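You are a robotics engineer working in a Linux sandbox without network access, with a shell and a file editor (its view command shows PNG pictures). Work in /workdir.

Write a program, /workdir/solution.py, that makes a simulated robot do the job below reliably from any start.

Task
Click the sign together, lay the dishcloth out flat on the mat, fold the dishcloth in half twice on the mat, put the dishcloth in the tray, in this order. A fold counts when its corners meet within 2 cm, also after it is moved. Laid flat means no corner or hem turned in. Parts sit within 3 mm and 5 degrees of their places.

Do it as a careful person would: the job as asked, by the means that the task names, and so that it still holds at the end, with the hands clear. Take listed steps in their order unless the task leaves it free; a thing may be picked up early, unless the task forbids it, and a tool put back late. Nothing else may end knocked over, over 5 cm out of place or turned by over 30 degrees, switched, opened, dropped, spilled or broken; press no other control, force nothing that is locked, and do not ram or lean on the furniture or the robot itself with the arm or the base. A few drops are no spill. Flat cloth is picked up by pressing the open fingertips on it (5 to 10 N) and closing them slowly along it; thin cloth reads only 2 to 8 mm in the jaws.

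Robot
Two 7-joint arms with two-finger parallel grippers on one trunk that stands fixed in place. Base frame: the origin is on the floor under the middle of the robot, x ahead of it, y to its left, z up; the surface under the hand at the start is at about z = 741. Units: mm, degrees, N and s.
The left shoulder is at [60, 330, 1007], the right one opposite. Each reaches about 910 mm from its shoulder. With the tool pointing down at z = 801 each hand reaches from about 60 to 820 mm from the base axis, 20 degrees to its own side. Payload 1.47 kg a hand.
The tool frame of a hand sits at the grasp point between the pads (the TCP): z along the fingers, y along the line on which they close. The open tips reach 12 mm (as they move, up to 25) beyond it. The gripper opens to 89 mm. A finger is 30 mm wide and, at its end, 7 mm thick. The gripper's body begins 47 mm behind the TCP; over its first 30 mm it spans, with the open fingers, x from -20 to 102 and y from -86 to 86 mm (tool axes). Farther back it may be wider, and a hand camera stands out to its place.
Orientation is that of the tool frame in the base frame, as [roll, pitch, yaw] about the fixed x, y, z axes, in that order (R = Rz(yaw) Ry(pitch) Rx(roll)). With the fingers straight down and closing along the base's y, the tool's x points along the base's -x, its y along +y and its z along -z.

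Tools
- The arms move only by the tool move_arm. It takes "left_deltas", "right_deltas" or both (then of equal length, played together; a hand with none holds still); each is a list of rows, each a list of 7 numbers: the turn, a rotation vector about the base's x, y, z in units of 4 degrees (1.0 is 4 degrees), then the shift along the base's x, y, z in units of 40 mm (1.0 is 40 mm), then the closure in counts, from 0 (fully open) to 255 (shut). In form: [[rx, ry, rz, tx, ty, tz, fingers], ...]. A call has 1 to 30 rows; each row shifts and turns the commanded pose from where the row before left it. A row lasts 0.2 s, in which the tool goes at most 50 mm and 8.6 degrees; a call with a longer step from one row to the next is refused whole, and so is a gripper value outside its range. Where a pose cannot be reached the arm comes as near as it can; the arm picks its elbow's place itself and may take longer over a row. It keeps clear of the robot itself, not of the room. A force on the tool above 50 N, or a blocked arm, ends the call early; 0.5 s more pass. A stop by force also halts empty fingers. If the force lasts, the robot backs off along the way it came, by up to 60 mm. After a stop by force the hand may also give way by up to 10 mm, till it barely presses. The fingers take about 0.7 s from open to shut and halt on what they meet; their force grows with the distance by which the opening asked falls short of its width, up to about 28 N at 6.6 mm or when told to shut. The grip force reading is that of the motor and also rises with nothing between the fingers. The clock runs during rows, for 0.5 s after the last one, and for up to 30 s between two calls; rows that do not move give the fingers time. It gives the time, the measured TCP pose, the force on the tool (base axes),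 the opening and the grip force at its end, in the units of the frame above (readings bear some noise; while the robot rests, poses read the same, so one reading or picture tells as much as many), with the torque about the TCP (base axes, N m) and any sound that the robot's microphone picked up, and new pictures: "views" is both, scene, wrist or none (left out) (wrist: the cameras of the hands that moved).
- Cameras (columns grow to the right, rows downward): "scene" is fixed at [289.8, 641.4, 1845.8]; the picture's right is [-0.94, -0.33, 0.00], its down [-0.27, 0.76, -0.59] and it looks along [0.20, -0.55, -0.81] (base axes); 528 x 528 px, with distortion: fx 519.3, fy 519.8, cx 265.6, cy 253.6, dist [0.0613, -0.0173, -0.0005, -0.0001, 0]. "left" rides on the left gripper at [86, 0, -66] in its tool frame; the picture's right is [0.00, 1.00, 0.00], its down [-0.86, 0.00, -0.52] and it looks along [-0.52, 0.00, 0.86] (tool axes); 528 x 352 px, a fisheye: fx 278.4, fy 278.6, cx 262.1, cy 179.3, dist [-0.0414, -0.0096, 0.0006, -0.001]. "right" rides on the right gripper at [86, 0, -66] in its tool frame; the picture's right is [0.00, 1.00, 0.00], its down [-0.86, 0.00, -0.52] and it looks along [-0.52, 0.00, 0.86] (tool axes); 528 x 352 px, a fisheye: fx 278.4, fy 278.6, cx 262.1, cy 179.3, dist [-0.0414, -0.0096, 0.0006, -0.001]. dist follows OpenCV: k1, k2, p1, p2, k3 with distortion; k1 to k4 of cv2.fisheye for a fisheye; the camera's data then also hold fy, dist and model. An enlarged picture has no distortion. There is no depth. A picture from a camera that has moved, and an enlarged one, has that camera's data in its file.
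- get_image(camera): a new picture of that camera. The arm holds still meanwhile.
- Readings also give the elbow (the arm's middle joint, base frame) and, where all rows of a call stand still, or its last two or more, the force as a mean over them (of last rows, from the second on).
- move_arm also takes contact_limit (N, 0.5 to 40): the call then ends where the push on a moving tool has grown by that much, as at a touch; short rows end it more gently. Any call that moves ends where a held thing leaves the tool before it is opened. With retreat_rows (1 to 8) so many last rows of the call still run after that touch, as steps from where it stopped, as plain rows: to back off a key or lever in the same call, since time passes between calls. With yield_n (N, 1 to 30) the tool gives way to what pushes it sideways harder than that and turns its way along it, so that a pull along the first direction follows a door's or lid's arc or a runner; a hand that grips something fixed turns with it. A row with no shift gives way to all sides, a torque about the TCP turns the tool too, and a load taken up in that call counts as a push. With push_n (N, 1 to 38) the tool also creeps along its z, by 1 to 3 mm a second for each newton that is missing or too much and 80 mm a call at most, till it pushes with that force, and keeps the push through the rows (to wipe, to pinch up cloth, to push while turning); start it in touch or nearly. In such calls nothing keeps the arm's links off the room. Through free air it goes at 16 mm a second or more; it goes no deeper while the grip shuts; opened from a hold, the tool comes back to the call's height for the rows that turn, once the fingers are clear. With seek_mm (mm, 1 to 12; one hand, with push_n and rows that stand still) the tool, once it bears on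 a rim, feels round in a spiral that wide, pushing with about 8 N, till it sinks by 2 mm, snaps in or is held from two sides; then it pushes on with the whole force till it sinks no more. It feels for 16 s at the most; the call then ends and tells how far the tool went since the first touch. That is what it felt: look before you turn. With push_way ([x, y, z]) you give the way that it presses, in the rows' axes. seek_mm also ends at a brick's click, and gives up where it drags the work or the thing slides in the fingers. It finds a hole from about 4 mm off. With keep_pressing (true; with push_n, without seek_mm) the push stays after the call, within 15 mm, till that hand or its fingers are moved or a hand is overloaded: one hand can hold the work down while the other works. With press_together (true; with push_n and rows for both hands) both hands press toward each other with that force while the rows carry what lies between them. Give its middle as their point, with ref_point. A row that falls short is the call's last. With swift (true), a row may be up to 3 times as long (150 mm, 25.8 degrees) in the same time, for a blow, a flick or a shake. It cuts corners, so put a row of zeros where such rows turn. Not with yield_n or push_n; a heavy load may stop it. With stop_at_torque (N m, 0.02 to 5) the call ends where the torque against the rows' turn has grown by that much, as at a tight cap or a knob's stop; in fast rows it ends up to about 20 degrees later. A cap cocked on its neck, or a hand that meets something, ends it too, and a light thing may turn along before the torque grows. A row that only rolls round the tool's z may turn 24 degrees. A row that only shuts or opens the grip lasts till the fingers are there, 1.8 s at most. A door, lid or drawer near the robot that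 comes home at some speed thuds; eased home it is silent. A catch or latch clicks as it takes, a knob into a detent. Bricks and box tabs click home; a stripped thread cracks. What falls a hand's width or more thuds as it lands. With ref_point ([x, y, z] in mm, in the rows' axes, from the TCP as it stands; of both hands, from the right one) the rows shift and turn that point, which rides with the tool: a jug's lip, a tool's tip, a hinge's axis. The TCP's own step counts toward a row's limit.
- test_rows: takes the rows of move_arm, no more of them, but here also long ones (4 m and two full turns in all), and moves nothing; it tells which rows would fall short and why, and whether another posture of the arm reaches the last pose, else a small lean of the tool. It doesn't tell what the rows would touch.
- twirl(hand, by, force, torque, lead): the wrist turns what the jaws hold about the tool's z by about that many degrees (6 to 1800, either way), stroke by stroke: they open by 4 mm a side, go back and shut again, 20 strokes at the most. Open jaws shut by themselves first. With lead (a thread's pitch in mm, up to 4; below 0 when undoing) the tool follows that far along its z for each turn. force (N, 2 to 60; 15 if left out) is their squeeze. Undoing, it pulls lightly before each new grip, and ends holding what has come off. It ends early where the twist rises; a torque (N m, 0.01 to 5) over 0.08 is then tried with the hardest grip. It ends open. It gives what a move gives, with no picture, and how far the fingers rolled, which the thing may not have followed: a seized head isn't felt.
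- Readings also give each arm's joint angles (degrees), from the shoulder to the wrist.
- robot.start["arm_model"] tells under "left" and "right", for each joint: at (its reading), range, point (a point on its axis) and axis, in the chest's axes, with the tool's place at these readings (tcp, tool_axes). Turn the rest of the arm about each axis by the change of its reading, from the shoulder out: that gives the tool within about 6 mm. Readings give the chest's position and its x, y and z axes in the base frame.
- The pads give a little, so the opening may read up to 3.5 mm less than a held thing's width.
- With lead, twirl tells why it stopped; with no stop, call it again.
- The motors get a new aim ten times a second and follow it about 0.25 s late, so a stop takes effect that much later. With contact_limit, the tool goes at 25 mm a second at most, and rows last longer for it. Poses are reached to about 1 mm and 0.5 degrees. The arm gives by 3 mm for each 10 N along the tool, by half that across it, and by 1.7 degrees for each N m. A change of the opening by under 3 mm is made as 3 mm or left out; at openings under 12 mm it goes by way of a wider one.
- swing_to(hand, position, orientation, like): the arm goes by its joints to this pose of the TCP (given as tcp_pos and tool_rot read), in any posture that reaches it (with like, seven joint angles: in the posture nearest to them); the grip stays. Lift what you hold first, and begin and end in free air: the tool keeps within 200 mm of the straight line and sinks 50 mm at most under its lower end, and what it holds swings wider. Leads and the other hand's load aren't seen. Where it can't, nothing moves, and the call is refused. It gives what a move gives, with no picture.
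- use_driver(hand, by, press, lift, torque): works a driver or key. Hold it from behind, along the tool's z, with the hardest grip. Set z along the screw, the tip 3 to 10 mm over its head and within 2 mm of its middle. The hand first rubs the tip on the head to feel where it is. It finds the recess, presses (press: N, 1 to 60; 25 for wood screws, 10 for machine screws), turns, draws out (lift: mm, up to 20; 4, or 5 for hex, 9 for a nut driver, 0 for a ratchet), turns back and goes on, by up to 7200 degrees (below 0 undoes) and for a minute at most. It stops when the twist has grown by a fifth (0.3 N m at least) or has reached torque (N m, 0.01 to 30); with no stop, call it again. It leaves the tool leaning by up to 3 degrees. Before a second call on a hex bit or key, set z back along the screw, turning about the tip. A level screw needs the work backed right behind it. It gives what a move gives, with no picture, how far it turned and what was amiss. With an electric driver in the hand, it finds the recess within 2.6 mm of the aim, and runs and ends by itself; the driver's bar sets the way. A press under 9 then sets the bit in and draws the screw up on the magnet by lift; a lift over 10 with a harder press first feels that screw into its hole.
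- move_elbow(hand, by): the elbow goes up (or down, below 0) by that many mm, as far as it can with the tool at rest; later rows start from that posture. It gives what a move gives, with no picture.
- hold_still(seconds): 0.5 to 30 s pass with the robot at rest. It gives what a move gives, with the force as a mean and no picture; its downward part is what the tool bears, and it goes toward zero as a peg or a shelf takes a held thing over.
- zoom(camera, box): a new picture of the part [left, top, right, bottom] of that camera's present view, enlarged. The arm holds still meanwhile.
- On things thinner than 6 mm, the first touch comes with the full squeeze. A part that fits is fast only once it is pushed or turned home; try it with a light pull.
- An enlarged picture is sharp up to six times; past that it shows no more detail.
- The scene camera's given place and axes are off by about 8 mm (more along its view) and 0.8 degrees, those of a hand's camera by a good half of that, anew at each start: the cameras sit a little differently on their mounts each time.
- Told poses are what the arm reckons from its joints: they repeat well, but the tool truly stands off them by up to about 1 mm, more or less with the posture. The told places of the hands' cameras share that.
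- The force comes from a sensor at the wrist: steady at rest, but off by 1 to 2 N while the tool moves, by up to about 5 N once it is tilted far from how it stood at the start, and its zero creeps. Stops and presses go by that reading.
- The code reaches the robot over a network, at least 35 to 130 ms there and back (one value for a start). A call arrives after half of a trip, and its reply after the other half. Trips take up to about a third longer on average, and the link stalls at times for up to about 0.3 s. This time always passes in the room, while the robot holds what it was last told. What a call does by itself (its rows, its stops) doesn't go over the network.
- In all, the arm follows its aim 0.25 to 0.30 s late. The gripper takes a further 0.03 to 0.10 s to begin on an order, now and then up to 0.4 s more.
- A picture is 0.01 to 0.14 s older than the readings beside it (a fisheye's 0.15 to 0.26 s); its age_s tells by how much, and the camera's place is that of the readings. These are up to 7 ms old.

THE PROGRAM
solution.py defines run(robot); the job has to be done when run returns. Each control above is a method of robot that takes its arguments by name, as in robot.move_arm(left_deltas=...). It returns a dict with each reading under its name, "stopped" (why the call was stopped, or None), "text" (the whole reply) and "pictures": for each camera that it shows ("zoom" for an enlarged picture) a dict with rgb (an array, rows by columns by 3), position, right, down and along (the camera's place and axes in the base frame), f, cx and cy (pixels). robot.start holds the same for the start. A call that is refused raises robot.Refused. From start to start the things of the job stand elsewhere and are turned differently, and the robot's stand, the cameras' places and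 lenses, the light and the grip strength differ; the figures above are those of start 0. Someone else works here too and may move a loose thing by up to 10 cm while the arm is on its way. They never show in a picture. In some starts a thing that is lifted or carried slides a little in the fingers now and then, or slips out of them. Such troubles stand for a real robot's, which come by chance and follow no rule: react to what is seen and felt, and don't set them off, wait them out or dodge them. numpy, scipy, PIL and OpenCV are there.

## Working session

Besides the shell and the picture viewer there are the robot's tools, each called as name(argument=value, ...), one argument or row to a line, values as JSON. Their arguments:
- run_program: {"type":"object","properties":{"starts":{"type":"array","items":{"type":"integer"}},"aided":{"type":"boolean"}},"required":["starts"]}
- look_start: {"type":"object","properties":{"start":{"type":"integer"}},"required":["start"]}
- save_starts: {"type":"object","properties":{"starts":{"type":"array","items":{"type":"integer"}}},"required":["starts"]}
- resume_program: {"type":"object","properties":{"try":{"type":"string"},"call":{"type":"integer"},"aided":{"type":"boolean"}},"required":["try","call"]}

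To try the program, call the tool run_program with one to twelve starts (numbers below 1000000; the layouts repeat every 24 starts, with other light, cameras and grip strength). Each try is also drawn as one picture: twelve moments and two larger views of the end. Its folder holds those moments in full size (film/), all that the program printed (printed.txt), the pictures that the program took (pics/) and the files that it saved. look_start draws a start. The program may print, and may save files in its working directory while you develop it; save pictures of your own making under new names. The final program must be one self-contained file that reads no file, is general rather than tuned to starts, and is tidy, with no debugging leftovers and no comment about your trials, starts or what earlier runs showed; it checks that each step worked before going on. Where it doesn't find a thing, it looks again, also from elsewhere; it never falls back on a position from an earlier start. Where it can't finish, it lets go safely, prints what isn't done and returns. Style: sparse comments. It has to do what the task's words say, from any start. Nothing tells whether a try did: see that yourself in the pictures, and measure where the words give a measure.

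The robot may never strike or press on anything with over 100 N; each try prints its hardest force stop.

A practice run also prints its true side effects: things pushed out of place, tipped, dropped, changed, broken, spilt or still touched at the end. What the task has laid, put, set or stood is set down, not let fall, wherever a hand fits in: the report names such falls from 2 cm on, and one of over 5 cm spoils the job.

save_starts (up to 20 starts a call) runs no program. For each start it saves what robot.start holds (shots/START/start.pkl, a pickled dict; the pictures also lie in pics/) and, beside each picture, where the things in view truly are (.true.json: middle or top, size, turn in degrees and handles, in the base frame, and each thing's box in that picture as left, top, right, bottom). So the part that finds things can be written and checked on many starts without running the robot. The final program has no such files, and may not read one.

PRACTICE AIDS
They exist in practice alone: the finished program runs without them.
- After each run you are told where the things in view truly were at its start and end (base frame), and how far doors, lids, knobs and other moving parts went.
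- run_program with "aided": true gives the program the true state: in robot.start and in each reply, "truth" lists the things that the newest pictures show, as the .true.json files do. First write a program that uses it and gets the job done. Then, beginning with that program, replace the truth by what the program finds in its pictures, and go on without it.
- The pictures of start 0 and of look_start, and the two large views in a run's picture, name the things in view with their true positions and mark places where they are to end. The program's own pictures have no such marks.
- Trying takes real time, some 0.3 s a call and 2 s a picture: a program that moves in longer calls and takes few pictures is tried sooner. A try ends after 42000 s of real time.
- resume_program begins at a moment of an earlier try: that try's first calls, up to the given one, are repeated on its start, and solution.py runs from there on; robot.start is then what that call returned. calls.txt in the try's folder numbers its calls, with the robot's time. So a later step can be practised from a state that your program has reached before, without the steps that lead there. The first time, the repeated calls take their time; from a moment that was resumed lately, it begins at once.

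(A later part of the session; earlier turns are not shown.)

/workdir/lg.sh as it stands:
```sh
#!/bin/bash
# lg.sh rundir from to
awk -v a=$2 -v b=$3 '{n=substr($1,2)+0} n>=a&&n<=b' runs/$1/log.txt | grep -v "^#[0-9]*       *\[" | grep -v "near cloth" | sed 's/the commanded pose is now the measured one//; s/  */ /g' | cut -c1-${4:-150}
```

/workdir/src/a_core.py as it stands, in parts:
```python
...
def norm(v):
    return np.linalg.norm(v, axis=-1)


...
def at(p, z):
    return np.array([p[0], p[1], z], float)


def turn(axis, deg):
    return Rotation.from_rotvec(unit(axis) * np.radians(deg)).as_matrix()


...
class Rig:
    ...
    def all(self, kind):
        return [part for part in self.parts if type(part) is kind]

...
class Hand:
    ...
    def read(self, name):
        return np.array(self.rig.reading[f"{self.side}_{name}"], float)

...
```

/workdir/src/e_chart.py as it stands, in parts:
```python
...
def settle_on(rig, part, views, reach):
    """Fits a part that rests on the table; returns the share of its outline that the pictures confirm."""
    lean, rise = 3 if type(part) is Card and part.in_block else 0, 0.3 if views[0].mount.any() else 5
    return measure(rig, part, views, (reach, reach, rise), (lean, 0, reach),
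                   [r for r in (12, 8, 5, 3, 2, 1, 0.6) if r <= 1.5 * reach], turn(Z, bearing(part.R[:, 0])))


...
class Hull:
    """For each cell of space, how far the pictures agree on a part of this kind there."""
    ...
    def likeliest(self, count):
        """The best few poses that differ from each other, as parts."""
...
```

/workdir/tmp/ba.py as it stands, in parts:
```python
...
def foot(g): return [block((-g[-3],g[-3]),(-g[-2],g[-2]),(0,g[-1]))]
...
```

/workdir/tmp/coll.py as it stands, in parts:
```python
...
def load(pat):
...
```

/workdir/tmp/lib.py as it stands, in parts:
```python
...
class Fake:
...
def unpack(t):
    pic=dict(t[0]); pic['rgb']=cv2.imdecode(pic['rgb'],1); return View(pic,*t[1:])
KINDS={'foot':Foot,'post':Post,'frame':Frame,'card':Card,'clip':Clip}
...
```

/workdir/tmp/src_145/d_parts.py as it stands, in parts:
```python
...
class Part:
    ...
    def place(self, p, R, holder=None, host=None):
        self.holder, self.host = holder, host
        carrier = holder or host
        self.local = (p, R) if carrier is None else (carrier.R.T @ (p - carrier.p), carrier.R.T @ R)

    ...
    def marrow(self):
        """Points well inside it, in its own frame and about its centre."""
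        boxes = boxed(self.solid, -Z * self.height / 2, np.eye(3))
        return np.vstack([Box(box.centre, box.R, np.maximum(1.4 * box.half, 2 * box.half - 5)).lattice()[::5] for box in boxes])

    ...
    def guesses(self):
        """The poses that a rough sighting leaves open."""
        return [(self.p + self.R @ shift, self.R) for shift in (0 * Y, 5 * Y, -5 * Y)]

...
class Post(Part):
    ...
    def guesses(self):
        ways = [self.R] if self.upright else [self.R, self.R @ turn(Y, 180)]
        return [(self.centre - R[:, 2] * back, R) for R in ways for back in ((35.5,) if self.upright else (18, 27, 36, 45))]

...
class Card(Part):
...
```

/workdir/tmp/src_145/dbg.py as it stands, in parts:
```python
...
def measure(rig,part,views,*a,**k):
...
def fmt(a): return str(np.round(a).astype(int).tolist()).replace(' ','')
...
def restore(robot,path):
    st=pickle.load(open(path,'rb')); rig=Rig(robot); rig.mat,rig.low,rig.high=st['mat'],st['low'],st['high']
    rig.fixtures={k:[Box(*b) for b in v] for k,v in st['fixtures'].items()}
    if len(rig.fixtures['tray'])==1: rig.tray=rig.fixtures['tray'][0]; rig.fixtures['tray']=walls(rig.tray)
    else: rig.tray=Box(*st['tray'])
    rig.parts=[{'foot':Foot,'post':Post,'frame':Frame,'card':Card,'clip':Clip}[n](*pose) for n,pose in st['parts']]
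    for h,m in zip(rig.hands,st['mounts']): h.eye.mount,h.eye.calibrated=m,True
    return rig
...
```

run_program(
  starts=[73,75,76,77,78,79,80,82,83,86,90,94],
  aided=true,
)

```text
start 73: the program ran to its end; ended at 1208 s after 821 calls; force stops 0; side effects: none; picture: runs/146_start73/film.png
truly, at the start (base frame, mm): card frame middle [697.0, -111.0, 769.0], turned 155.0 degrees; offer card middle [720.0, 269.0, 778.0], turned -76.0 degrees; header clip middle [720.0, 394.0, 755.0], turned -136.0 degrees; sign post middle [685.0, 221.0, 750.0], turned -93.0 degrees; sign post middle [765.0, 160.0, 749.0], turned -97.0 degrees; dishcloth middle [477.0, 346.0, 741.0], its own corners [[274.0, 496.0, 736.0], [271.0, 214.0, 738.0], [672.0, 204.0, 741.0], [676.0, 479.0, 741.0]], 100% lying open; mat top [490.0, 0.0, 741.0], turned -90.0 degrees; show tray top [533.0, -393.0, 744.0], turned -91.0 degrees; card block middle [718.0, 269.0, 750.0], turned -76.0 degrees; tray middle [533.0, -393.0, 771.0], turned -91.0 degrees; sign foot middle [715.0, 100.0, 752.0], turned -90.0 degrees
truly, at the end (base frame, mm): card frame middle [714.0, 99.0, 842.0], turned 91.0 degrees; offer card middle [714.0, 100.0, 860.0], turned -89.0 degrees; header clip middle [713.0, 99.0, 895.0], turned 91.0 degrees; sign post middle [714.0, 131.0, 790.0], turned -147.0 degrees; sign post middle [715.0, 67.0, 790.0], turned 88.0 degrees; dishcloth middle [404.0, 347.0, 729.0], its own corners [[287.0, 493.0, 643.0], [285.0, 216.0, 640.0], [587.0, 205.0, 742.0], [590.0, 483.0, 741.0]], 81% lying open; mat top [490.0, 0.0, 741.0], turned -90.0 degrees; show tray top [533.0, -393.0, 744.0], turned -91.0 degrees; tray middle [533.0, -393.0, 771.0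], turned -91.0 degrees
#139 DROP post mode 2 [('[685,221,750]', -93.0, 88), ('[703,119,789]', 158.0, 0)] foot [716,100]
Trying again: the post slipped out of the fingers.
#166 ex ('[703,119,789]', 0)
#166 drag post
#179 drag post
Trying again: the post has been moved.
Trying again: the post is not in its place.
#401 ex None
#501 DROP frame mode 2 [('[557,50,769]', -161.0, 0)] foot [714,99]
Trying again: the frame slipped out of the fingers.
#526 ex None
#631 DROP card mode 1 [('[715,99,860]', -90.0, 1)] foot [714,99]
Trying again: the card slipped out of the fingers.
#656 ex ('[714,98,860]', 5)
#717 DROP clip mode 0 [('[633,-8,747]', 117.0, 90)] foot [715,100]
Trying again: the clip slipped out of the fingers.
SIGN OK 817

start 75: the program ran to its end; ended at 955 s after 619 calls; force stops 0; side effects: none; picture: runs/146_start75/film.png
truly, at the start (base frame, mm): card frame middle [620.0, -316.0, 769.0], turned -156.0 degrees; offer card middle [679.0, 106.0, 778.0], turned -88.0 degrees; header clip middle [637.0, 122.0, 755.0], turned -90.0 degrees; sign post middle [657.0, -143.0, 749.0], turned 165.0 degrees; sign post middle [663.0, -226.0, 749.0], turned -94.0 degrees; dishcloth middle [408.0, 213.0, 740.0], its own corners [[218.0, 345.0, 702.0], [217.0, 64.0, 725.0], [614.0, 87.0, 741.0], [593.0, 368.0, 741.0]], 100% lying open; mat top [440.0, -150.0, 741.0], turned -90.0 degrees; show tray top [544.0, -545.0, 744.0], turned -101.0 degrees; card block middle [677.0, 106.0, 750.0], turned -88.0 degrees; sign foot middle [665.0, -50.0, 752.0], turned -90.0 degrees; leaflet middle [838.0, -18.0, 873.0], turned -98.0 degrees
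truly, at the end (base frame, mm): card frame middle [665.0, -50.0, 842.0], turned -91.0 degrees; offer card middle [666.0, -49.0, 860.0], turned 89.0 degrees; header clip middle [667.0, -49.0, 895.0], turned -91.0 degrees; sign post middle [665.0, -82.0, 790.0], turned 159.0 degrees; sign post middle [665.0, -18.0, 790.0], turned -150.0 degrees; dishcloth middle [338.0, 212.0, 723.0], its own corners [[235.0, 345.0, 613.0], [234.0, 65.0, 630.0], [528.0, 86.0, 741.0], [508.0, 367.0, 741.0]], 78% lying open; mat top [440.0, -150.0, 741.0], turned -90.0 degrees; show tray top [544.0, -545.0, 744.0], turned -101.0 degrees; tray middle [544.0, -545.0, 771.0], turned -101.0 degrees
#167 DROP post mode 2 [('[701,6,749]', -180.0, 90), ('[665,-18,790]', -150.0, 0)] foot [665,-51]
Trying again: the post slipped out of the fingers.
#194 ex None
Trying again: the post has been moved.
#290 DROP frame mode 1 [('[665,-50,842]', -90.0, 0)] foot [665,-51]
Trying again: the frame slipped out of the fingers.
#316 ex ('[664,-50,842]', 1)
#352 DROP card mode 2 [('[665,-50,878]', -90.0, 32)] foot [664,-50]
Trying again: the card slipped out of the fingers.
#379 ex ('[665,-50,878]', 31)
#484 DROP clip mode 1 [('[565,2,747]', -118.0, 90)] foot [665,-50]
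Trying again: the clip slipped out of the fingers.
#510 ex None
SIGN OK 616

start 76: the program ran to its end; ended at 1291 s after 912 calls; force stops 0; side effects: none; picture: runs/146_start76/film.png
truly, at the start (base frame, mm): card frame middle [619.0, -209.0, 769.0], turned 18.0 degrees; offer card middle [644.0, 78.0, 778.0], turned -92.0 degrees; header clip middle [706.0, 148.0, 755.0], turned 96.0 degrees; sign post middle [659.0, -328.0, 749.0], turned 115.0 degrees; sign post middle [742.0, -320.0, 749.0], turned -153.0 degrees; dishcloth middle [402.0, 270.0, 739.0], its own corners [[249.0, 472.0, 741.0], [223.0, 204.0, 671.0], [547.0, 77.0, 742.0], [631.0, 345.0, 741.0]], 100% lying open; mat top [440.0, -150.0, 741.0], turned -90.0 degrees; show tray top [490.0, -585.0, 744.0], turned -92.0 degrees
truly, at the end (base frame, mm): card frame middle [665.0, -50.0, 842.0], turned 91.0 degrees; offer card middle [665.0, -50.0, 860.0], turned -89.0 degrees; header clip middle [664.0, -48.0, 895.0], turned 91.0 degrees; sign post middle [665.0, -18.0, 790.0], turned -149.0 degrees; sign post middle [665.0, -82.0, 790.0], turned -114.0 degrees; dishcloth middle [402.0, 270.0, 739.0], its own corners [[249.0, 472.0, 741.0], [223.0, 204.0, 671.0], [547.0, 77.0, 742.0], [631.0, 345.0, 741.0]], 100% lying open; mat top [440.0, -150.0, 741.0], turned -90.0 degrees; show tray top [490.0, -585.0, 744.0], turned -92.0 degrees; tray middle [490.0, -585.0, 771.0], turned -92.0 degrees
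Trying again: the post has been moved.
Trying again: the right hand did not arrive: stopped in row 3 (right hand): the held thing left the tool; the commanded pose is now the measured one.
Trying again: the post slipped out of the fingers.
Trying again: the right arm was stopped: stopped (right hand): the held thing left the tool; the commanded pose is now the measured one.
Trying again: the post slipped out of the fingers.
Trying again: the right arm was stopped: stopped (right hand): the held thing left the tool; the commanded pose is now the measured one.
Trying again: the post slipped out of the fingers.
#289 DROP frame mode 2 [('[643,-39,782]', 83.0, 0)] foot [664,-49]
Trying again: the frame slipped out of the fingers.
#315 ex None
#386 ex ('[642,-40,775]', 1)
#386 hunt Frame ['[642,-40,775]'] [('[643,-39,782]', 83.0, 0)]
Trying again: the right arm was stopped: stopped (right hand): the held thing left the tool; the commanded pose is now the measured one.
Trying again: the frame slipped out of the fingers.
#574 DROP card mode 1 [('[665,-53,878]', -90.0, 34)] foot [664,-50]
Trying again: the card slipped out of the fingers.
#602 ex ('[664,-53,877]', 34)
#660 DROP clip mode 1 [('[588,-38,747]', 90.0, 90)] foot [662,-49]
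Trying again: the clip slipped out of the fingers.
#681 ex None
Trying again: the left arm was stopped: stopped (left hand): the held thing left the tool; the commanded pose is now the measured one.
Trying again: the clip slipped out of the fingers.
Trying again: the clip is not in its place.
#782 ex None
#786 drag clip
#799 drag clip
SIGN OK 908

start 77: the program ran to its end; ended at 1892 s after 1293 calls; force stops 0; side effects: none; picture: runs/146_start77/film.png
truly, at the start (base frame, mm): card frame middle [683.0, -55.0, 768.0], turned -178.0 degrees; offer card middle [697.0, 162.0, 778.0], turned -103.0 degrees; header clip middle [634.0, 251.0, 755.0], turned 95.0 degrees; sign post middle [738.0, -223.0, 749.0], turned 125.0 degrees; sign post middle [677.0, -166.0, 749.0], turned -86.0 degrees; dishcloth middle [400.0, 307.0, 739.0], its own corners [[221.0, 406.0, 675.0], [227.0, 132.0, 738.0], [622.0, 213.0, 741.0], [561.0, 488.0, 741.0]], 100% lying open; mat top [440.0, -50.0, 741.0], turned -90.0 degrees; show tray top [524.0, -487.0, 744.0], turned -81.0 degrees; sign foot middle [665.0, 50.0, 752.0], turned -90.0 degrees; card block middle [696.0, 162.0, 750.0], turned -103.0 degrees; tray middle [524.0, -487.0, 771.0], turned -81.0 degrees
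truly, at the end (base frame, mm): card frame middle [664.0, 48.0, 842.0], turned -90.0 degrees; offer card middle [697.0, 162.0, 778.0], turned -103.0 degrees; header clip middle [634.0, 251.0, 755.0], turned 95.0 degrees; sign post middle [664.0, 16.0, 790.0], turned -169.0 degrees; sign post middle [664.0, 80.0, 790.0], turned -144.0 degrees; dishcloth middle [400.0, 307.0, 739.0], its own corners [[221.0, 406.0, 675.0], [227.0, 132.0, 738.0], [622.0, 213.0, 741.0], [561.0, 488.0, 741.0]], 100% lying open; mat top [440.0, -50.0, 741.0], turned -90.0 degrees; show tray top [524.0, -487.0, 744.0], turned -81.0 degrees; tray middle [524.0, -487.0, 771.0], turned -81.0 degrees
#215 DROP frame mode 1 [('[664,48,842]', -90.0, 0)] foot [665,50]
Trying again: the frame slipped out of the fingers.
#238 ex None
#292 ex ('[664,48,842]', 1)
#292 hunt Frame ['[664,48,842]'] [('[664,48,842]', -90.0, 0)]
Trying again: the frame has been moved.
#353 ex ('[664,48,842]', 1)
#353 hunt Frame ['[664,48,842]'] [('[664,48,842]', -90.0, 0)]
Trying again: the frame has been moved.
#415 ex ('[664,49,842]', 1)
#415 hunt Frame ['[664,49,842]'] [('[664,48,842]', -90.0, 0)]
Trying again: the frame has been moved.
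#477 ex ('[664,48,842]', 1)
#477 hunt Frame ['[664,48,842]'] [('[664,48,842]', -90.0, 0)]
Trying again: the frame has been moved.
#539 ex ('[663,48,842]', 1)
#539 hunt Frame ['[663,48,842]'] [('[664,48,842]', -90.0, 0)]
Trying again: the frame has been moved.
#599 ex ('[664,48,842]', 1)
#599 hunt Frame ['[664,48,842]'] [('[664,48,842]', -90.0, 0)]
Trying again: the frame has been moved.
#662 ex ('[664,49,842]', 1)
#662 hunt Frame ['[664,49,842]'] [('[664,48,842]', -90.0, 0)]
Trying again: the frame has been moved.
#724 ex ('[664,49,841]', 1)
#724 hunt Frame ['[664,49,841]'] [('[664,48,842]', -90.0, 0)]
Trying again: the frame has been moved.
#784 ex ('[664,48,842]', 1)
#784 hunt Frame ['[664,48,842]'] [('[664,48,842]', -90.0, 0)]
Trying again: the frame has been moved.
#847 ex ('[664,48,841]', 0)
#847 hunt Frame ['[664,48,841]'] [('[664,48,842]', -90.0, 0)]
Trying again: the frame has been moved.
#908 ex ('[664,48,842]', 1)
#908 hunt Frame ['[664,48,842]'] [('[664,48,842]', -90.0, 0)]
Trying again: the frame has been moved.
#969 ex ('[664,49,842]', 1)
#969 hunt Frame ['[664,49,842]'] [('[664,48,842]', -90.0, 0)]
Trying again: the frame has been moved.
#1032 ex ('[664,48,842]', 1)
#1032 hunt Frame ['[664,48,842]'] [('[664,48,842]', -90.0, 0)]
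Trying again: the frame has been moved.
#1096 ex ('[664,48,841]', 1)
#1096 hunt Frame ['[664,48,841]'] [('[664,48,842]', -90.0, 0)]
Trying again: the frame has been moved.
#1157 ex ('[664,48,842]', 1)
#1157 hunt Frame ['[664,48,842]'] [('[664,48,842]', -90.0, 0)]
Trying again: the frame has been moved.
#1221 ex ('[664,48,842]', 0)
#1221 hunt Frame ['[664,48,842]'] [('[664,48,842]', -90.0, 0)]
Trying again: the frame has been moved.
#1283 ex ('[664,49,842]', 1)
#1283 hunt Frame ['[664,49,842]'] [('[664,48,842]', -90.0, 0)]
Trying again: the frame has been moved.
STOPPED the frame could not be fitted 1291

start 78: the program ran to its end; ended at 944 s after 612 calls; force stops 0; side effects: price foot tipped; picture: runs/146_start78/film.png
truly, at the start (base frame, mm): card frame middle [730.0, -184.0, 768.0], turned 11.0 degrees; offer card middle [705.0, 273.0, 778.0], turned -88.0 degrees; header clip middle [632.0, 271.0, 755.0], turned 58.0 degrees; sign post middle [732.0, 163.0, 749.0], turned -108.0 degrees; sign post middle [698.0, 32.0, 749.0], turned -12.0 degrees; dishcloth middle [421.0, 375.0, 740.0], its own corners [[241.0, 553.0, 741.0], [213.0, 275.0, 709.0], [593.0, 205.0, 742.0], [638.0, 483.0, 741.0]], 100% lying open; mat top [440.0, 50.0, 741.0], turned -90.0 degrees; show tray top [475.0, -394.0, 744.0], turned -90.0 degrees; tray middle [475.0, -394.0, 771.0], turned -90.0 degrees; sign foot middle [665.0, 150.0, 752.0], turned -90.0 degrees; card block middle [703.0, 273.0, 750.0], turned -88.0 degrees
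truly, at the end (base frame, mm): card frame middle [716.0, 86.0, 756.0], turned 21.0 degrees; offer card middle [723.0, 68.0, 753.0], turned 21.0 degrees; header clip middle [748.0, 95.0, 746.0], turned -111.0 degrees; sign post middle [719.0, 159.0, 767.0], turned 24.0 degrees; sign post middle [661.0, 133.0, 767.0], turned -156.0 degrees; dishcloth middle [349.0, 376.0, 728.0], its own corners [[238.0, 550.0, 658.0], [230.0, 275.0, 618.0], [509.0, 207.0, 742.0], [553.0, 485.0, 741.0]], 82% lying open; mat top [440.0, 50.0, 741.0], turned -90.0 degrees; show tray top [475.0, -394.0, 744.0], turned -90.0 degrees; tray middle [475.0, -394.0, 771.0], turned -90.0 degrees
#227 DROP frame mode 2 [('[663,143,853]', 90.0, 0)] foot [665,150]
Trying again: the frame slipped out of the fingers.
#251 ex ('[663,143,852]', 0)
#324 DROP card mode 0 [('[660,286,768]', -110.0, 76)] foot [665,151]
Trying again: the card slipped out of the fingers.
#331 handover
Trying again: no clear way for the right arm.
#352 handover
#450 DROP clip mode 1 [('[748,149,755]', -94.0, 180)] foot [665,151]
Trying again: the clip slipped out of the fingers.
#475 ex ('[750,148,757]', 166)
#475 drag clip
#526 drag clip
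#564 hunt Clip [] [('[748,95,746]', -111.0, 90)]
#587 hunt Clip [] [('[748,95,746]', -111.0, 90)]
#608 hunt Clip [] [('[748,95,746]', -111.0, 90)]
STOPPED the clip was not found 609

start 79: the program ran to its end; ended at 857 s after 537 calls; force stops 0; side effects: none; picture: runs/146_start79/film.png
truly, at the start (base frame, mm): card frame middle [712.0, -244.0, 768.0], turned 175.0 degrees; offer card middle [581.0, 219.0, 778.0], turned -60.0 degrees; header clip middle [592.0, 334.0, 755.0], turned -137.0 degrees; sign post middle [651.0, -147.0, 749.0], turned -98.0 degrees; sign post middle [597.0, -94.0, 749.0], turned 95.0 degrees; dishcloth middle [361.0, 337.0, 739.0], its own corners [[212.0, 542.0, 741.0], [173.0, 276.0, 679.0], [502.0, 141.0, 742.0], [592.0, 407.0, 741.0]], 100% lying open; mat top [390.0, -50.0, 741.0], turned -90.0 degrees; show tray top [499.0, -434.0, 744.0], turned -95.0 degrees; card block middle [579.0, 218.0, 750.0], turned -60.0 degrees; sign foot middle [615.0, 50.0, 752.0], turned -90.0 degrees; leaflet middle [812.0, 90.0, 873.0], turned -90.0 degrees
truly, at the end (base frame, mm): card frame middle [615.0, 49.0, 842.0], turned -90.0 degrees; offer card middle [614.0, 50.0, 860.0], turned -90.0 degrees; header clip middle [613.0, 51.0, 895.0], turned -90.0 degrees; sign post middle [615.0, 82.0, 790.0], turned -150.0 degrees; sign post middle [615.0, 18.0, 790.0], turned -151.0 degrees; dishcloth middle [290.0, 337.0, 726.0], its own corners [[186.0, 538.0, 679.0], [183.0, 275.0, 593.0], [418.0, 141.0, 742.0], [508.0, 408.0, 741.0]], 81% lying open; mat top [390.0, -50.0, 741.0], turned -90.0 degrees; show tray top [499.0, -434.0, 744.0], turned -95.0 degrees; tray middle [499.0, -434.0, 771.0],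 turned -95.0 degrees
#232 DROP frame mode 1 [('[615,50,842]', -90.0, 0)] foot [615,50]
Trying again: the frame slipped out of the fingers.
#255 ex ('[615,50,842]', 1)
#291 DROP card mode 2 [('[608,49,860]', -90.0, 2)] foot [615,50]
Trying again: the card slipped out of the fingers.
#319 ex ('[609,49,860]', 177)
#319 drag card
#332 handover
#429 DROP clip mode 0 [('[640,183,746]', -36.0, 90)] foot [615,50]
Trying again: the clip slipped out of the fingers.
SIGN OK 534

start 80: the program ran to its end; ended at 1098 s after 701 calls; force stops 0; side effects: none; picture: runs/146_start80/film.png
truly, at the start (base frame, mm): card frame middle [684.0, -127.0, 768.0], turned -114.0 degrees; offer card middle [679.0, 257.0, 778.0], turned -88.0 degrees; header clip middle [702.0, 403.0, 755.0], turned 6.0 degrees; sign post middle [610.0, 261.0, 749.0], turned -27.0 degrees; sign post middle [803.0, -183.0, 749.0], turned 130.0 degrees; dishcloth middle [409.0, 314.0, 740.0], its own corners [[273.0, 526.0, 741.0], [222.0, 265.0, 677.0], [545.0, 121.0, 742.0], [633.0, 347.0, 741.0]], 97% lying open; mat top [440.0, 0.0, 741.0], turned -90.0 degrees; show tray top [522.0, -421.0, 744.0], turned -87.0 degrees; card block middle [677.0, 256.0, 750.0], turned -88.0 degrees; sign foot middle [665.0, 100.0, 752.0], turned -90.0 degrees; tray middle [522.0, -421.0, 771.0], turned -87.0 degrees
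truly, at the end (base frame, mm): card frame middle [654.0, 90.0, 842.0], turned -77.0 degrees; offer card middle [655.0, 90.0, 860.0], turned 103.0 degrees; header clip middle [655.0, 90.0, 895.0], turned -77.0 degrees; sign post middle [647.0, 122.0, 790.0], turned 169.0 degrees; sign post middle [660.0, 59.0, 790.0], turned -149.0 degrees; dishcloth middle [340.0, 316.0, 727.0], its own corners [[234.0, 527.0, 695.0], [231.0, 268.0, 590.0], [457.0, 115.0, 742.0], [557.0, 371.0, 741.0]], 80% lying open; mat top [440.0, 0.0, 741.0], turned -90.0 degrees; show tray top [524.0, -422.0, 744.0], turned -87.0 degrees; tray middle [524.0, -422.0, 772.0], turned -87.0 degrees
#125 DROP post mode 0 [('[610,261,749]', -27.0, 90), ('[658,-59,749]', 92.0, 90)] foot [665,100]
Trying again: the post slipped out of the fingers.
#281 DROP frame mode 0 [('[663,234,750]', -47.0, 90)] foot [666,100]
Trying again: the frame slipped out of the fingers.
#289 drag frame
#370 DROP card mode 2 [('[704,190,741]', 8.0, 90)] foot [666,101]
Trying again: the card slipped out of the fingers.
#394 ex None
#398 drag card
#411 drag card
#426 handover
Trying again: the foot has been moved.
#523 DROP clip mode 2 [('[724,91,746]', -116.0, 90)] foot [656,89]
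Trying again: the clip slipped out of the fingers.
#548 ex None
#587 drag clip
SIGN OK 699

start 82: the program ran to its end; ended at 1682 s after 1046 calls; force stops 0; side effects: none; picture: runs/146_start82/film.png
truly, at the start (base frame, mm): card frame middle [700.0, -240.0, 768.0], turned -79.0 degrees; offer card middle [743.0, 162.0, 778.0], turned -100.0 degrees; header clip middle [721.0, 269.0, 755.0], turned -3.0 degrees; sign post middle [676.0, -98.0, 750.0], turned -20.0 degrees; sign post middle [767.0, -70.0, 749.0], turned 109.0 degrees; dishcloth middle [461.0, 312.0, 740.0], its own corners [[267.0, 431.0, 698.0], [274.0, 153.0, 736.0], [673.0, 198.0, 741.0], [637.0, 477.0, 741.0]], 100% lying open; mat top [490.0, -50.0, 741.0], turned -90.0 degrees; show tray top [592.0, -472.0, 744.0], turned -91.0 degrees; sign foot middle [715.0, 50.0, 752.0], turned -90.0 degrees
truly, at the end (base frame, mm): card frame middle [587.0, 40.0, 751.0], turned 93.0 degrees; offer card middle [757.0, 44.0, 751.0], turned -98.0 degrees; header clip middle [721.0, 269.0, 755.0], turned -3.0 degrees; sign post middle [714.0, 18.0, 790.0], turned 87.0 degrees; sign post middle [714.0, 82.0, 790.0], turned 172.0 degrees; dishcloth middle [461.0, 312.0, 740.0], its own corners [[267.0, 431.0, 698.0], [274.0, 153.0, 736.0], [673.0, 198.0, 741.0], [637.0, 477.0, 741.0]], 100% lying open; mat top [490.0, -50.0, 741.0], turned -90.0 degrees; show tray top [592.0, -472.0, 744.0], turned -91.0 degrees; tray middle [592.0, -472.0, 771.0], turned -91.0 degrees
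Trying again: the right hand did not arrive: stopped in row 5 (right hand): the held thing left the tool; the commanded pose is now the measured one.
Trying again: the post slipped out of the fingers.
Trying again: the right hand did not arrive: stopped in row 3 (right hand): the held thing left the tool; the commanded pose is now the measured one.
Trying again: the frame slipped out of the fingers.
#247 DROP frame mode 2 [('[784,69,750]', 90.0, 90)] foot [715,50]
Trying again: the frame slipped out of the fingers.
#269 ex None
#278 drag frame
Trying again: the right arm was stopped: stopped (right hand): the held thing left the tool; the commanded pose is now the measured one.
Trying again: the frame slipped out of the fingers.
#333 drag frame
#530 DROP card mode 2 [('[701,47,784]', -90.0, 7)] foot [715,50]
Trying again: the card slipped out of the fingers.
#555 ex None
#607 ex ('[701,47,782]', 173)
#607 hunt Card ['[701,47,782]'] [('[701,47,784]', -90.0, 7)]
#608 drag card
#671 ex ('[701,47,783]', 174)
#671 hunt Card ['[701,47,783]'] [('[701,47,784]', -90.0, 7)]
#672 drag card
#694 handover
Trying again: the card slipped out of the fingers.
#714 handover
Trying again: the card slipped out of the fingers.
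Trying again: swing_to was refused: it found no way there; nothing moved.
#745 handover
Trying again: the card slipped out of the fingers.
#762 handover
Trying again: the card is not in its place.
#845 ex None
#860 drag card
Trying again: no hand can get at the card.
#864 drag card
#949 drag card
#963 drag card
#976 drag card
#991 drag card
#1006 drag card
#1017 drag card
#1030 drag card
STOPPED the card could not be fitted 1036

start 83: the program ran to its end; ended at 1242 s after 834 calls; force stops 0; side effects: none; picture: runs/146_start83/film.png
truly, at the start (base frame, mm): card frame middle [715.0, -44.0, 768.0], turned 104.0 degrees; offer card middle [625.0, 317.0, 778.0], turned -119.0 degrees; header clip middle [758.0, 407.0, 755.0], turned -20.0 degrees; sign post middle [694.0, -169.0, 749.0], turned -71.0 degrees; sign post middle [615.0, 53.0, 750.0], turned -17.0 degrees; dishcloth middle [400.0, 460.0, 739.0], its own corners [[233.0, 651.0, 740.0], [225.0, 379.0, 673.0], [556.0, 276.0, 742.0], [623.0, 549.0, 741.0]], 99% lying open; mat top [440.0, 50.0, 741.0], turned -90.0 degrees; show tray top [565.0, -367.0, 744.0], turned -94.0 degrees; card block middle [623.0, 318.0, 750.0], turned -119.0 degrees; tray middle [565.0, -367.0, 771.0], turned -94.0 degrees; sign foot middle [665.0, 150.0, 752.0], turned -90.0 degrees
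truly, at the end (base frame, mm): card frame middle [665.0, 150.0, 842.0], turned -89.0 degrees; offer card middle [665.0, 150.0, 860.0], turned 91.0 degrees; header clip middle [666.0, 151.0, 895.0], turned -89.0 degrees; sign post middle [665.0, 182.0, 790.0], turned -129.0 degrees; sign post middle [665.0, 118.0, 790.0], turned -81.0 degrees; dishcloth middle [332.0, 461.0, 722.0], its own corners [[237.0, 650.0, 652.0], [233.0, 377.0, 588.0], [473.0, 279.0, 742.0], [538.0, 553.0, 741.0]], 77% lying open; mat top [440.0, 50.0, 741.0], turned -90.0 degrees; show tray top [565.0, -367.0, 744.0], turned -94.0 degrees; tray middle [565.0, -367.0, 771.0], turned -94.0 degrees
#131 DROP post mode 2 [('[694,-169,749]', -71.0, 90), ('[505,159,750]', 163.0, 90)] foot [665,150]
Trying again: the post slipped out of the fingers.
#156 ex None
#264 DROP frame mode 1 [('[735,149,751]', 90.0, 88)] foot [664,148]
Trying again: the frame slipped out of the fingers.
#289 ex None
#326 drag frame
#450 DROP card mode 2 [('[665,150,878]', 90.0, 32)] foot [665,150]
Trying again: the card slipped out of the fingers.
#476 ex None
#533 ex None
#557 ex None
#557 hunt Card [] [('[664,151,878]', 92.0, 32)]
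#663 ex ('[663,151,877]', 32)
#663 hunt Card ['[663,151,877]'] [('[664,151,878]', 92.0, 32)]
#730 DROP clip mode 0 [('[538,102,747]', -56.0, 90)] foot [665,150]
Trying again: the clip slipped out of the fingers.
SIGN OK 831

start 86: the program ran to its end; ended at 1177 s after 796 calls; force stops 0; side effects: none; picture: runs/146_start86/film.png
truly, at the start (base frame, mm): card frame middle [751.0, -263.0, 768.0], turned -141.0 degrees; offer card middle [763.0, 161.0, 778.0], turned -71.0 degrees; header clip middle [779.0, 326.0, 755.0], turned -79.0 degrees; sign post middle [690.0, 205.0, 749.0], turned -34.0 degrees; sign post middle [721.0, -60.0, 749.0], turned 54.0 degrees; dishcloth middle [510.0, 308.0, 739.0], its own corners [[378.0, 523.0, 741.0], [322.0, 264.0, 675.0], [637.0, 106.0, 742.0], [741.0, 358.0, 741.0]], 100% lying open; mat top [540.0, -50.0, 741.0], turned -90.0 degrees; show tray top [629.0, -493.0, 744.0], turned -84.0 degrees
truly, at the end (base frame, mm): card frame middle [765.0, 49.0, 842.0], turned 90.0 degrees; offer card middle [600.0, -7.0, 771.0], turned -60.0 degrees; header clip middle [600.0, -8.0, 807.0], turned -60.0 degrees; sign post middle [765.0, 82.0, 790.0], turned 138.0 degrees; sign post middle [765.0, 18.0, 790.0], turned -116.0 degrees; dishcloth middle [437.0, 308.0, 725.0], its own corners [[334.0, 518.0, 688.0], [332.0, 256.0, 587.0], [557.0, 110.0, 742.0], [654.0, 365.0, 741.0]], 78% lying open; mat top [540.0, -50.0, 741.0], turned -90.0 degrees; show tray top [629.0, -493.0, 744.0], turned -84.0 degrees; tray middle [629.0, -493.0, 771.0], turned -84.0 degrees
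#147 DROP post mode 2 [('[690,205,749]', -34.0, 90), ('[618,119,751]', 140.0, 91)] foot [765,50]
Trying again: the post slipped out of the fingers.
#171 ex None
#410 DROP frame mode 1 [('[765,50,842]', 90.0, 0)] foot [765,50]
Trying again: the frame slipped out of the fingers.
#435 ex ('[765,50,840]', 0)
#477 DROP card mode 1 [('[771,149,778]', -71.0, 6)] foot [765,50]
Trying again: the card slipped out of the fingers.
#548 DROP clip mode 1 [('[767,49,899]', -90.0, 6)] foot [765,50]
Trying again: the clip slipped out of the fingers.
#573 ex ('[766,49,899]', 6)
Trying again: the clip has been moved.
#737 hunt Clip [] [('[600,-8,807]', -60.0, 0)]
#771 hunt Clip [] [('[600,-8,807]', -60.0, 0)]
#793 hunt Clip [] [('[600,-8,807]', -60.0, 0)]
STOPPED the clip was not found 794

start 90: the program ran to its end; ended at 940 s after 639 calls; force stops 0; side effects: none; picture: runs/146_start90/film.png
truly, at the start (base frame, mm): card frame middle [701.0, 25.0, 768.0], turned 112.0 degrees; offer card middle [765.0, 292.0, 778.0], turned -102.0 degrees; header clip middle [727.0, 407.0, 755.0], turned -135.0 degrees; sign post middle [688.0, 313.0, 749.0], turned -3.0 degrees; sign post middle [674.0, -82.0, 750.0], turned 31.0 degrees; dishcloth middle [455.0, 448.0, 739.0], its own corners [[269.0, 574.0, 696.0], [268.0, 294.0, 726.0], [664.0, 328.0, 741.0], [637.0, 608.0, 741.0]], 100% lying open; mat top [490.0, 50.0, 741.0], turned -90.0 degrees; show tray top [561.0, -386.0, 744.0], turned -88.0 degrees; sign foot middle [715.0, 150.0, 752.0], turned -90.0 degrees; card block middle [763.0, 292.0, 750.0], turned -102.0 degrees
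truly, at the end (base frame, mm): card frame middle [714.0, 151.0, 842.0], turned 90.0 degrees; offer card middle [714.0, 151.0, 860.0], turned 90.0 degrees; header clip middle [713.0, 152.0, 895.0], turned -90.0 degrees; sign post middle [714.0, 183.0, 790.0], turned -49.0 degrees; sign post middle [715.0, 119.0, 790.0], turned 96.0 degrees; dishcloth middle [386.0, 448.0, 722.0], its own corners [[285.0, 575.0, 606.0], [285.0, 295.0, 631.0], [576.0, 327.0, 741.0], [550.0, 607.0, 741.0]], 76% lying open; mat top [490.0, 50.0, 741.0], turned -90.0 degrees; show tray top [561.0, -386.0, 744.0], turned -88.0 degrees; tray middle [561.0, -386.0, 771.0], turned -88.0 degrees
#131 DROP post mode 1 [('[688,313,749]', -3.0, 90), ('[583,308,750]', 123.0, 89)] foot [715,150]
Trying again: the post slipped out of the fingers.
#158 ex None
#300 DROP frame mode 2 [('[716,156,853]', 91.0, 0)] foot [714,149]
Trying again: the frame slipped out of the fingers.
#324 ex ('[716,156,852]', 1)
#391 DROP card mode 0 [('[620,22,742]', 84.0, 90)] foot [715,151]
Trying again: the card slipped out of the fingers.
#398 handover
#475 DROP clip mode 2 [('[495,137,747]', 80.0, 90)] foot [715,152]
Trying again: the clip slipped out of the fingers.
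#500 ex None
SIGN OK 633

start 94: the program ran to its end; ended at 1697 s after 980 calls; force stops 7, the hardest at 67 N; side effects: none; picture: runs/146_start94/film.png
truly, at the start (base frame, mm): card frame middle [702.0, -204.0, 768.0], turned -170.0 degrees; offer card middle [639.0, 302.0, 778.0], turned -62.0 degrees; header clip middle [679.0, 409.0, 755.0], turned 107.0 degrees; sign post middle [761.0, -99.0, 749.0], turned -139.0 degrees; sign post middle [645.0, -81.0, 749.0], turned -127.0 degrees; dishcloth middle [405.0, 338.0, 739.0], its own corners [[227.0, 515.0, 731.0], [223.0, 237.0, 686.0], [576.0, 168.0, 742.0], [620.0, 446.0, 741.0]], 100% lying open; mat top [440.0, 0.0, 741.0], turned -90.0 degrees; show tray top [540.0, -423.0, 744.0], turned -98.0 degrees; card block middle [637.0, 301.0, 750.0], turned -62.0 degrees; tray middle [540.0, -423.0, 771.0], turned -98.0 degrees; sign foot middle [665.0, 100.0, 752.0], turned -90.0 degrees
truly, at the end (base frame, mm): card frame middle [699.0, 25.0, 842.0], turned -148.0 degrees; offer card middle [651.0, -92.0, 741.0], turned -180.0 degrees; header clip middle [679.0, 409.0, 755.0], turned 107.0 degrees; sign post middle [685.0, -7.0, 790.0], turned 169.0 degrees; sign post middle [729.0, 40.0, 790.0], turned 166.0 degrees; dishcloth middle [405.0, 338.0, 739.0], its own corners [[227.0, 515.0, 731.0], [223.0, 237.0, 686.0], [576.0, 168.0, 742.0], [620.0, 446.0, 741.0]], 100% lying open; mat top [440.0, 0.0, 741.0], turned -90.0 degrees; show tray top [540.0, -423.0, 744.0], turned -98.0 degrees; tray middle [540.0, -423.0, 771.0], turned -98.0 degrees
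#123 DROP post mode 1 [('[761,-99,749]', -139.0, 90), ('[665,132,791]', -152.0, 0)] foot [665,99]
Trying again: the post slipped out of the fingers.
#144 ex ('[664,131,790]', 1)
#222 DROP frame mode 2 [('[726,109,761]', -90.0, 64)] foot [663,100]
Trying again: the frame slipped out of the fingers.
#245 ex ('[726,108,760]', 64)
#245 drag frame
#388 DROP card mode 2 [('[711,103,749]', -89.0, 105)] foot [663,98]
Trying again: the card slipped out of the fingers.
#413 ex None
#524 ex ('[705,102,751]', 68)
#524 hunt Card ['[705,102,751]'] [('[711,103,749]', -89.0, 105)]
#525 drag card
#649 ex ('[710,102,748]', 75)
#649 hunt Card ['[710,102,748]'] [('[711,103,749]', -89.0, 105)]
#650 drag card
#710 drag card
#767 drag card
#786 drag card
Trying again: stopped in row 4 (left hand): the force on the tool passed its limit at 58 N (the readings are from after the stop); the commanded pose is now the measured one.
#800 drag card
#820 drag card
Trying again: stopped in row 2 (right hand): the force on the tool passed its limit at 63 N (the readings are from after the stop); the commanded pose is now the measured one.
#831 drag card
Trying again: stopped in row 2 (right hand): the force on the tool passed its limit at 65 N (the readings are from after the stop); the commanded pose is now the measured one.
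#840 drag card
Trying again: stopped in row 4 (right hand): the force on the tool passed its limit at 67 N (the readings are from after the stop); the commanded pose is now the measured one.
#854 drag card
Trying again: stopped in row 4 (right hand): the force on the tool passed its limit at 67 N (the readings are from after the stop); the commanded pose is now the measured one.
#866 drag card
Trying again: stopped in row 4 (right hand): the force on the tool passed its limit at 62 N (the readings are from after the stop); the commanded pose is now the measured one.
#877 drag card
#892 drag card
#903 handover
Trying again: the card was not gripped.
#925 handover
Trying again: the card was not gripped.
#949 drag card
#960 handover
Trying again: the card was not gripped.
STOPPED the card could not be fitted 974
```

```bash
cd /workdir; ./lg.sh 146_start77 216 296 130 | head -24; echo; ./lg.sh 146_start83 455 480 130; echo; ./lg.sh 146_start82 535 556 130;  echo; ./lg.sh 146_start94 400 414 130
```

```text
#216 #215 DROP frame mode 1 [('[664,48,842]', -90.0, 0)] foot [665,50]
#216 FAILED the frame slipped out of the fingers < still_held click_in mount build_sign run
#238 meas m59 foot sup 0.39 [664.7 49.6 752.6] d [-0.6 -0.7 -0.2] [-0. 0. -0.4]
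#238 hull frame 0.54 [669,52,824] [[0,-100,-10],[98,-2,21],[-21,-9,97]]
#238 hull frame 0.53 [671,51,813] [[-5,98,17],[-89,3,-46],[-45,-18,87]]
#238 hull frame 0.48 [671,49,809] [[32,-65,-69],[-93,-6,-37],[19,76,-62]]
#238 meas m63 frame sup 0.54 [663.9 48.6 842.2] d [-1.3 -1.7 0.1] [ 0.1 0.7 -0.8]
#238 meas m67 frame sup 0.53 [663.9 48.6 842.2] d [-1.3 -1.7 -5.3] [ 0.1 0.7 -0.8]
#238 meas m71 frame sup 0.38 [663.7 48.7 849.8] d [-1.6 -1.6 -3.2] [ 3.5 1.7 -0.1]
#238 meas m75 frame sup 0.48 [666.3 49.5 833.8] d [-2.6 -2.4 9.6] [-3.4 3.6 1.3]
#238 meas m79 frame sup 0.27 [671. 51. 813.] d [0. 0. 0.] [0. 0. 0.]
#238 meas m83 frame sup 0.19 [670.9 48.6 809.2] d [0. 0. 0.] [0. 0. 0.]
#242 rec m90 frame False [0.12 0.3 0.12] [665. 49. 768.]
#246 rec m93 frame False [0.22 0.26 0.17] [665. 49. 768.]
#250 rec m96 frame False [0.21 0.27 0.14] [665. 49. 768.]
#270 hull frame 0.57 [668,45,823] [[2,-97,-25],[-99,2,-17],[17,25,-95]]
#292 hull frame 0.55 [664,49,840] [[0,-100,-2],[100,0,-3],[3,-2,100]]
#292 hull frame 0.44 [670,53,806] [[21,-95,-25],[-97,-16,-20],[15,28,-95]]
#292 hull frame 0.43 [668,50,815] [[-23,95,22],[95,16,28],[23,27,-93]]
#292 meas m96 frame sup 0.61 [663.9 48.4 842.1] d [-0.4 -0.2 1.9] [-0.1 -1.5 0. ]
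#292 meas m100 frame sup 0.39 [667.1 53.4 803.7] d [-3.4 0.4 -2.7] [-4.6 2.3 -5.5]
#292 meas m104 frame sup 0.37 [666.1 53. 807.7] d [-2.4 2.5 -7.8] [-0.7 1.5 -3.6]
#292 HUNTED frame 0.61 [664,48,842] [[0,-100,-2],[100,0,0],[0,-2,100]]
#293 PLAN frame left True

#476 meas m283 foot sup 0.66 [664.4 149.4 753.6] d [-0.4 -0.8 0.4] [-0. 0. 0.2]
#476 hull card 0.76 [668,146,857] [[-17,61,78],[-98,-1,-21],[-12,-80,59]]
#476 hull card 0.72 [667,145,858] [[18,-7,-98],[-98,-6,-18],[-5,100,-8]]
#476 hull card 0.69 [671,143,844] [[-20,56,81],[-97,2,-25],[-15,-83,54]]
#476 meas m287 card sup 0.45 [664.9 150.1 863.8] d [ 0.1 -0.1 2.2] [ 4.1 1.5 -0.4]
#476 meas m291 card sup 0.31 [664.8 150.2 881.2] d [0. 0. 0.] [0. 0. 0.]
#476 meas m295 card sup 0.22 [664.8 150.2 900.7] d [0. 0. 0.] [0. 0. 0.]
#476 meas m299 card sup 0.48 [665.6 146.2 855.6] d [-1.9 0.5 -1.7] [ 0.5 3.6 -0.4]
#476 meas m303 card sup 0.45 [665.8 143. 855.8] d [-1.6 -2. -2.4] [-2.5 1.4 -4. ]
#476 meas m307 card sup 0.34 [671. 142.9 844.3] d [0. 0. 0.] [0. 0. 0.]
#479 rec m311 card False [] [666. 152. 770.]

#555 meas m217 foot sup 0.65 [715.2 50.3 751.5] d [-0.1 0.6 -0.7] [-0. 0. 0.2]
#555 hull card 0.99 [704,47,785] [[5,-100,3],[100,5,-1],[1,3,100]]
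#555 hull card 0.96 [703,46,780] [[-18,-1,98],[-98,-1,-18],[1,-100,-1]]
#555 hull card 0.95 [700,60,792] [[11,2,-99],[99,-2,11],[-2,-100,-2]]
#555 meas m221 card sup 0.00 [715.3 49.7 860.7] d [0. 0. 0.] [0. 0. 0.]
#555 meas m225 card sup 0.09 [715.3 49.7 880.2] d [0. 0. 0.] [0. 0. 0.]
#555 meas m229 card sup 0.01 [715.3 49.7 899.7] d [0. 0. 0.] [0. 0. 0.]
#555 meas m233 card sup 0.53 [701.2 46.3 786.6] d [-2.8 -0.7 1.8] [ 1.1 6.5 -1.2]
#555 meas m237 card sup 0.43 [702.5 46.1 779.6] d [-0.9 0.1 -0.1] [2. 6. 2.]
#555 meas m241 card sup 0.34 [699.8 60.3 792.2] d [0. 0. 0.] [0. 0. 0.]

#413 meas m221 foot sup 0.42 [662. 98.5 753.2] d [-0.7 0.1 0.2] [-0. -0. -0.5]
#413 hull card 0.79 [687,101,767] [[6,100,-1],[95,-5,31],[31,-3,-95]]
#413 hull card 0.74 [683,115,782] [[-21,12,97],[-98,-3,-21],[1,-99,12]]
#413 hull card 0.74 [685,103,780] [[21,-5,-98],[-98,5,-21],[6,100,-4]]
#413 meas m225 card sup 0.08 [662.7 98.4 861.5] d [0. 0. 0.] [0. 0. 0.]
#413 meas m229 card sup 0.15 [662.7 98.4 881. ] d [0. 0. 0.] [0. 0. 0.]
#413 meas m233 card sup 0.10 [662.7 98.4 900.5] d [0. 0. 0.] [0. 0. 0.]
#413 meas m237 card sup 0.28 [686.6 100.6 767.1] d [0. 0. 0.] [0. 0. 0.]
#413 meas m241 card sup 0.37 [683.9 117. 781.8] d [ 1. 2.2 -0. ] [-0.6 -1.6 2. ]
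#413 meas m245 card sup 0.16 [684.7 102.5 780.4] d [0. 0. 0.] [0. 0. 0.]
```

```bash
cd /workdir/tmp; grep -n "def keep" -A1 ../src/dbg.py | cut -c200-420; cat > t_ex.py <<'E'
exec(open('lib.py').read())
import sys,os
dbg2=dbg=lambda *a:0; measure=_measure
def cases():
    for d in sorted(glob.glob('/workdir/runs/146_start*/')):
        L=open(d+'printed.txt').read().split('\n')
        for f in sorted(glob.glob(d+'hunt[0-9]*.pkl'),key=lambda f:int(f.split('hunt')[-1][:-4])):
            k=int(f.split('hunt')[-1][:-4]); o=pickle.load(open(f,'rb'))
            if not o['expected']: continue
            drop=[l for l in L if ' DROP ' in l and 0<k-int(l[1:].split()[0])<35]
            if not drop: continue
            T=eval(drop[0].split('mode')[1][2:].split(' foot')[0]); T=[(np.array(eval(c)),y,t) for c,y,t in T]
            n=int(d.split('start')[1][:-1]); rig=restore(Fake(n%24),d+'huntstate%d.pkl'%k); foot=rig.all(Foot)[0]
            for q in rig.parts:
                if q is not foot and norm((q.p-foot.p)[:2])<36 and q.upright: q.place(*q.pose,host=foot)
            T=min([t for t in T if all(norm(t[0]-q.centre)>8 for q in rig.parts)],key=lambda t:norm(t[0]-o['centre']))
            yield n,k,rig,o,T
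if __name__=='__main__':
  for i,(n,k,rig,o,T) in enumerate(cases()):
    if i%2!=int(sys.argv[1]): continue
    kind=KINDS[o['kind'].lower()]; wides,zooms=[[unpack(t) for t in vs] for vs in o['views']]; centre=o['centre']; foot=rig.all(Foot)[0]
    settle_on(rig,foot,zooms,4)
    exp=[kind(*p) for p in o['expected']]
    if kind is Card: exp+=[Card(exp[1].centre-(exp[1].R@turn(Y,t))[:,2]*30,exp[1].R@turn(Y,t)) for t in (32,-32)]
    hull=Hull(rig,kind,wides,centre-90,centre+90,2.5); fits=[]
    for j,s in enumerate((*exp,*hull.likeliest(3))):
        for part in (kind(*g) for g in s.guesses()[:None if kind is Post else 1]):
            rig.parts.append(part); sup=measure(rig,part,zooms,(4,4,4),(5,5,5)); rig.parts.pop()
            ag=hull.at(part.marrow()@part.R.T+part.centre)[0].mean(); fits.append((sup+.2*ag,sup,ag,j,part))
    t,sup,ag,j,part=max(fits,key=lambda w:w[0])
    print(n,k,kind.__name__,len(wides),'truth',fmt((T[0]-at(foot.p,0))),T[2],'| tot %.2f sup %.2f ag %.2f j%d err %.0f'%(t,sup,ag,j,norm(part.centre-T[0])),flush=True)
E
export OMP_NUM_THREADS=1; (timeout 500 python t_ex.py 0 > mc0.txt 2>&1 &) ; timeout 500 python t_ex.py 1 > mc1.txt 2>&1; sleep 12; cat mc0.txt mc1.txt | sort -k3,3
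```

```text
s=[(q.name,q.pose) for q in rig.parts],mounts=[h.eye.mount for h in rig.hands]),open(name,'wb'))
73 656 Card 4 truth [0,-1,860] 1 | tot 0.86 sup 0.72 ag 0.74 j0 err 2
75 379 Card 4 truth [1,0,878] 32 | tot 1.11 sup 0.92 ag 0.93 j4 err 1
76 602 Card 4 truth [0,-3,878] 34 | tot 1.06 sup 0.88 ag 0.91 j5 err 1
79 319 Card 4 truth [-7,-2,860] 2 | tot 1.14 sup 0.94 ag 0.97 j5 err 1
80 394 Card 4 truth [38,90,741] 90 | tot 0.40 sup 0.27 ag 0.65 j5 err 40
82 555 Card 4 truth [-14,-3,784] 7 | tot 0.72 sup 0.53 ag 0.95 j5 err 3
83 476 Card 4 truth [1,1,878] 32 | tot 1.05 sup 0.92 ag 0.66 j3 err 1
94 413 Card 4 truth [49,4,749] 105 | tot 0.51 sup 0.37 ag 0.70 j6 err 45
75 510 Clip 4 truth [-100,51,747] 90 | tot 0.02 sup 0.13 ag -0.53 j0 err 186
76 681 Clip 4 truth [-75,11,747] 90 | tot 0.40 sup 0.34 ag 0.31 j3 err 12
78 475 Clip 4 truth [83,-1,755] 180 | tot 0.62 sup 0.59 ag 0.18 j3 err 3
80 548 Clip 4 truth [70,0,746] 90 | tot 0.68 sup 0.54 ag 0.71 j3 err 14
86 573 Clip 4 truth [2,-1,899] 6 | tot 1.05 sup 0.95 ag 0.51 j2 err 1
90 500 Clip 4 truth [-220,-13,747] 90 | tot -0.06 sup 0.10 ag -0.82 j1 err 269
73 526 Frame 4 truth [-158,-49,769] 0 | tot 0.05 sup 0.22 ag -0.86 j1 err 182
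75 316 Frame 4 truth [1,0,842] 0 | tot 0.68 sup 0.57 ag 0.57 j1 err 1
76 315 Frame 4 truth [-22,11,782] 0 | tot 0.18 sup 0.15 ag 0.13 j3 err 30
77 238 Frame 4 truth [-1,-2,842] 0 | tot 0.63 sup 0.54 ag 0.48 j0 err 1
78 251 Frame 4 truth [-2,-7,853] 0 | tot 0.80 sup 0.69 ag 0.56 j1 err 1
79 255 Frame 4 truth [0,0,842] 0 | tot 0.81 sup 0.69 ag 0.60 j3 err 1
82 269 Frame 4 truth [69,19,750] 90 | tot 0.33 sup 0.21 ag 0.59 j3 err 52
83 289 Frame 4 truth [71,-1,751] 88 | tot 0.36 sup 0.26 ag 0.51 j3 err 57
86 435 Frame 4 truth [0,0,842] 0 | tot 0.77 sup 0.68 ag 0.47 j1 err 2
90 324 Frame 4 truth [1,6,853] 0 | tot 0.80 sup 0.71 ag 0.44 j1 err 1
94 245 Frame 4 truth [61,10,761] 64 | tot 0.84 sup 0.75 ag 0.44 j3 err 2
73 166 Post 4 truth [-12,19,789] 0 | tot 0.90 sup 0.81 ag 0.45 j3 err 1
75 194 Post 4 truth [36,57,749] 90 | tot 0.44 sup 0.35 ag 0.48 j3 err 34
83 156 Post 4 truth [-160,8,750] 90 | tot 0.49 sup 0.49 ag -0.00 j4 err 172
86 171 Post 4 truth [-147,69,751] 91 | tot 0.39 sup 0.32 ag 0.35 j5 err 159
90 158 Post 4 truth [-132,158,750] 89 | tot 0.41 sup 0.33 ag 0.38 j5 err 204
94 144 Post 4 truth [1,33,791] 0 | tot 0.96 sup 0.87 ag 0.44 j1 err 1
```

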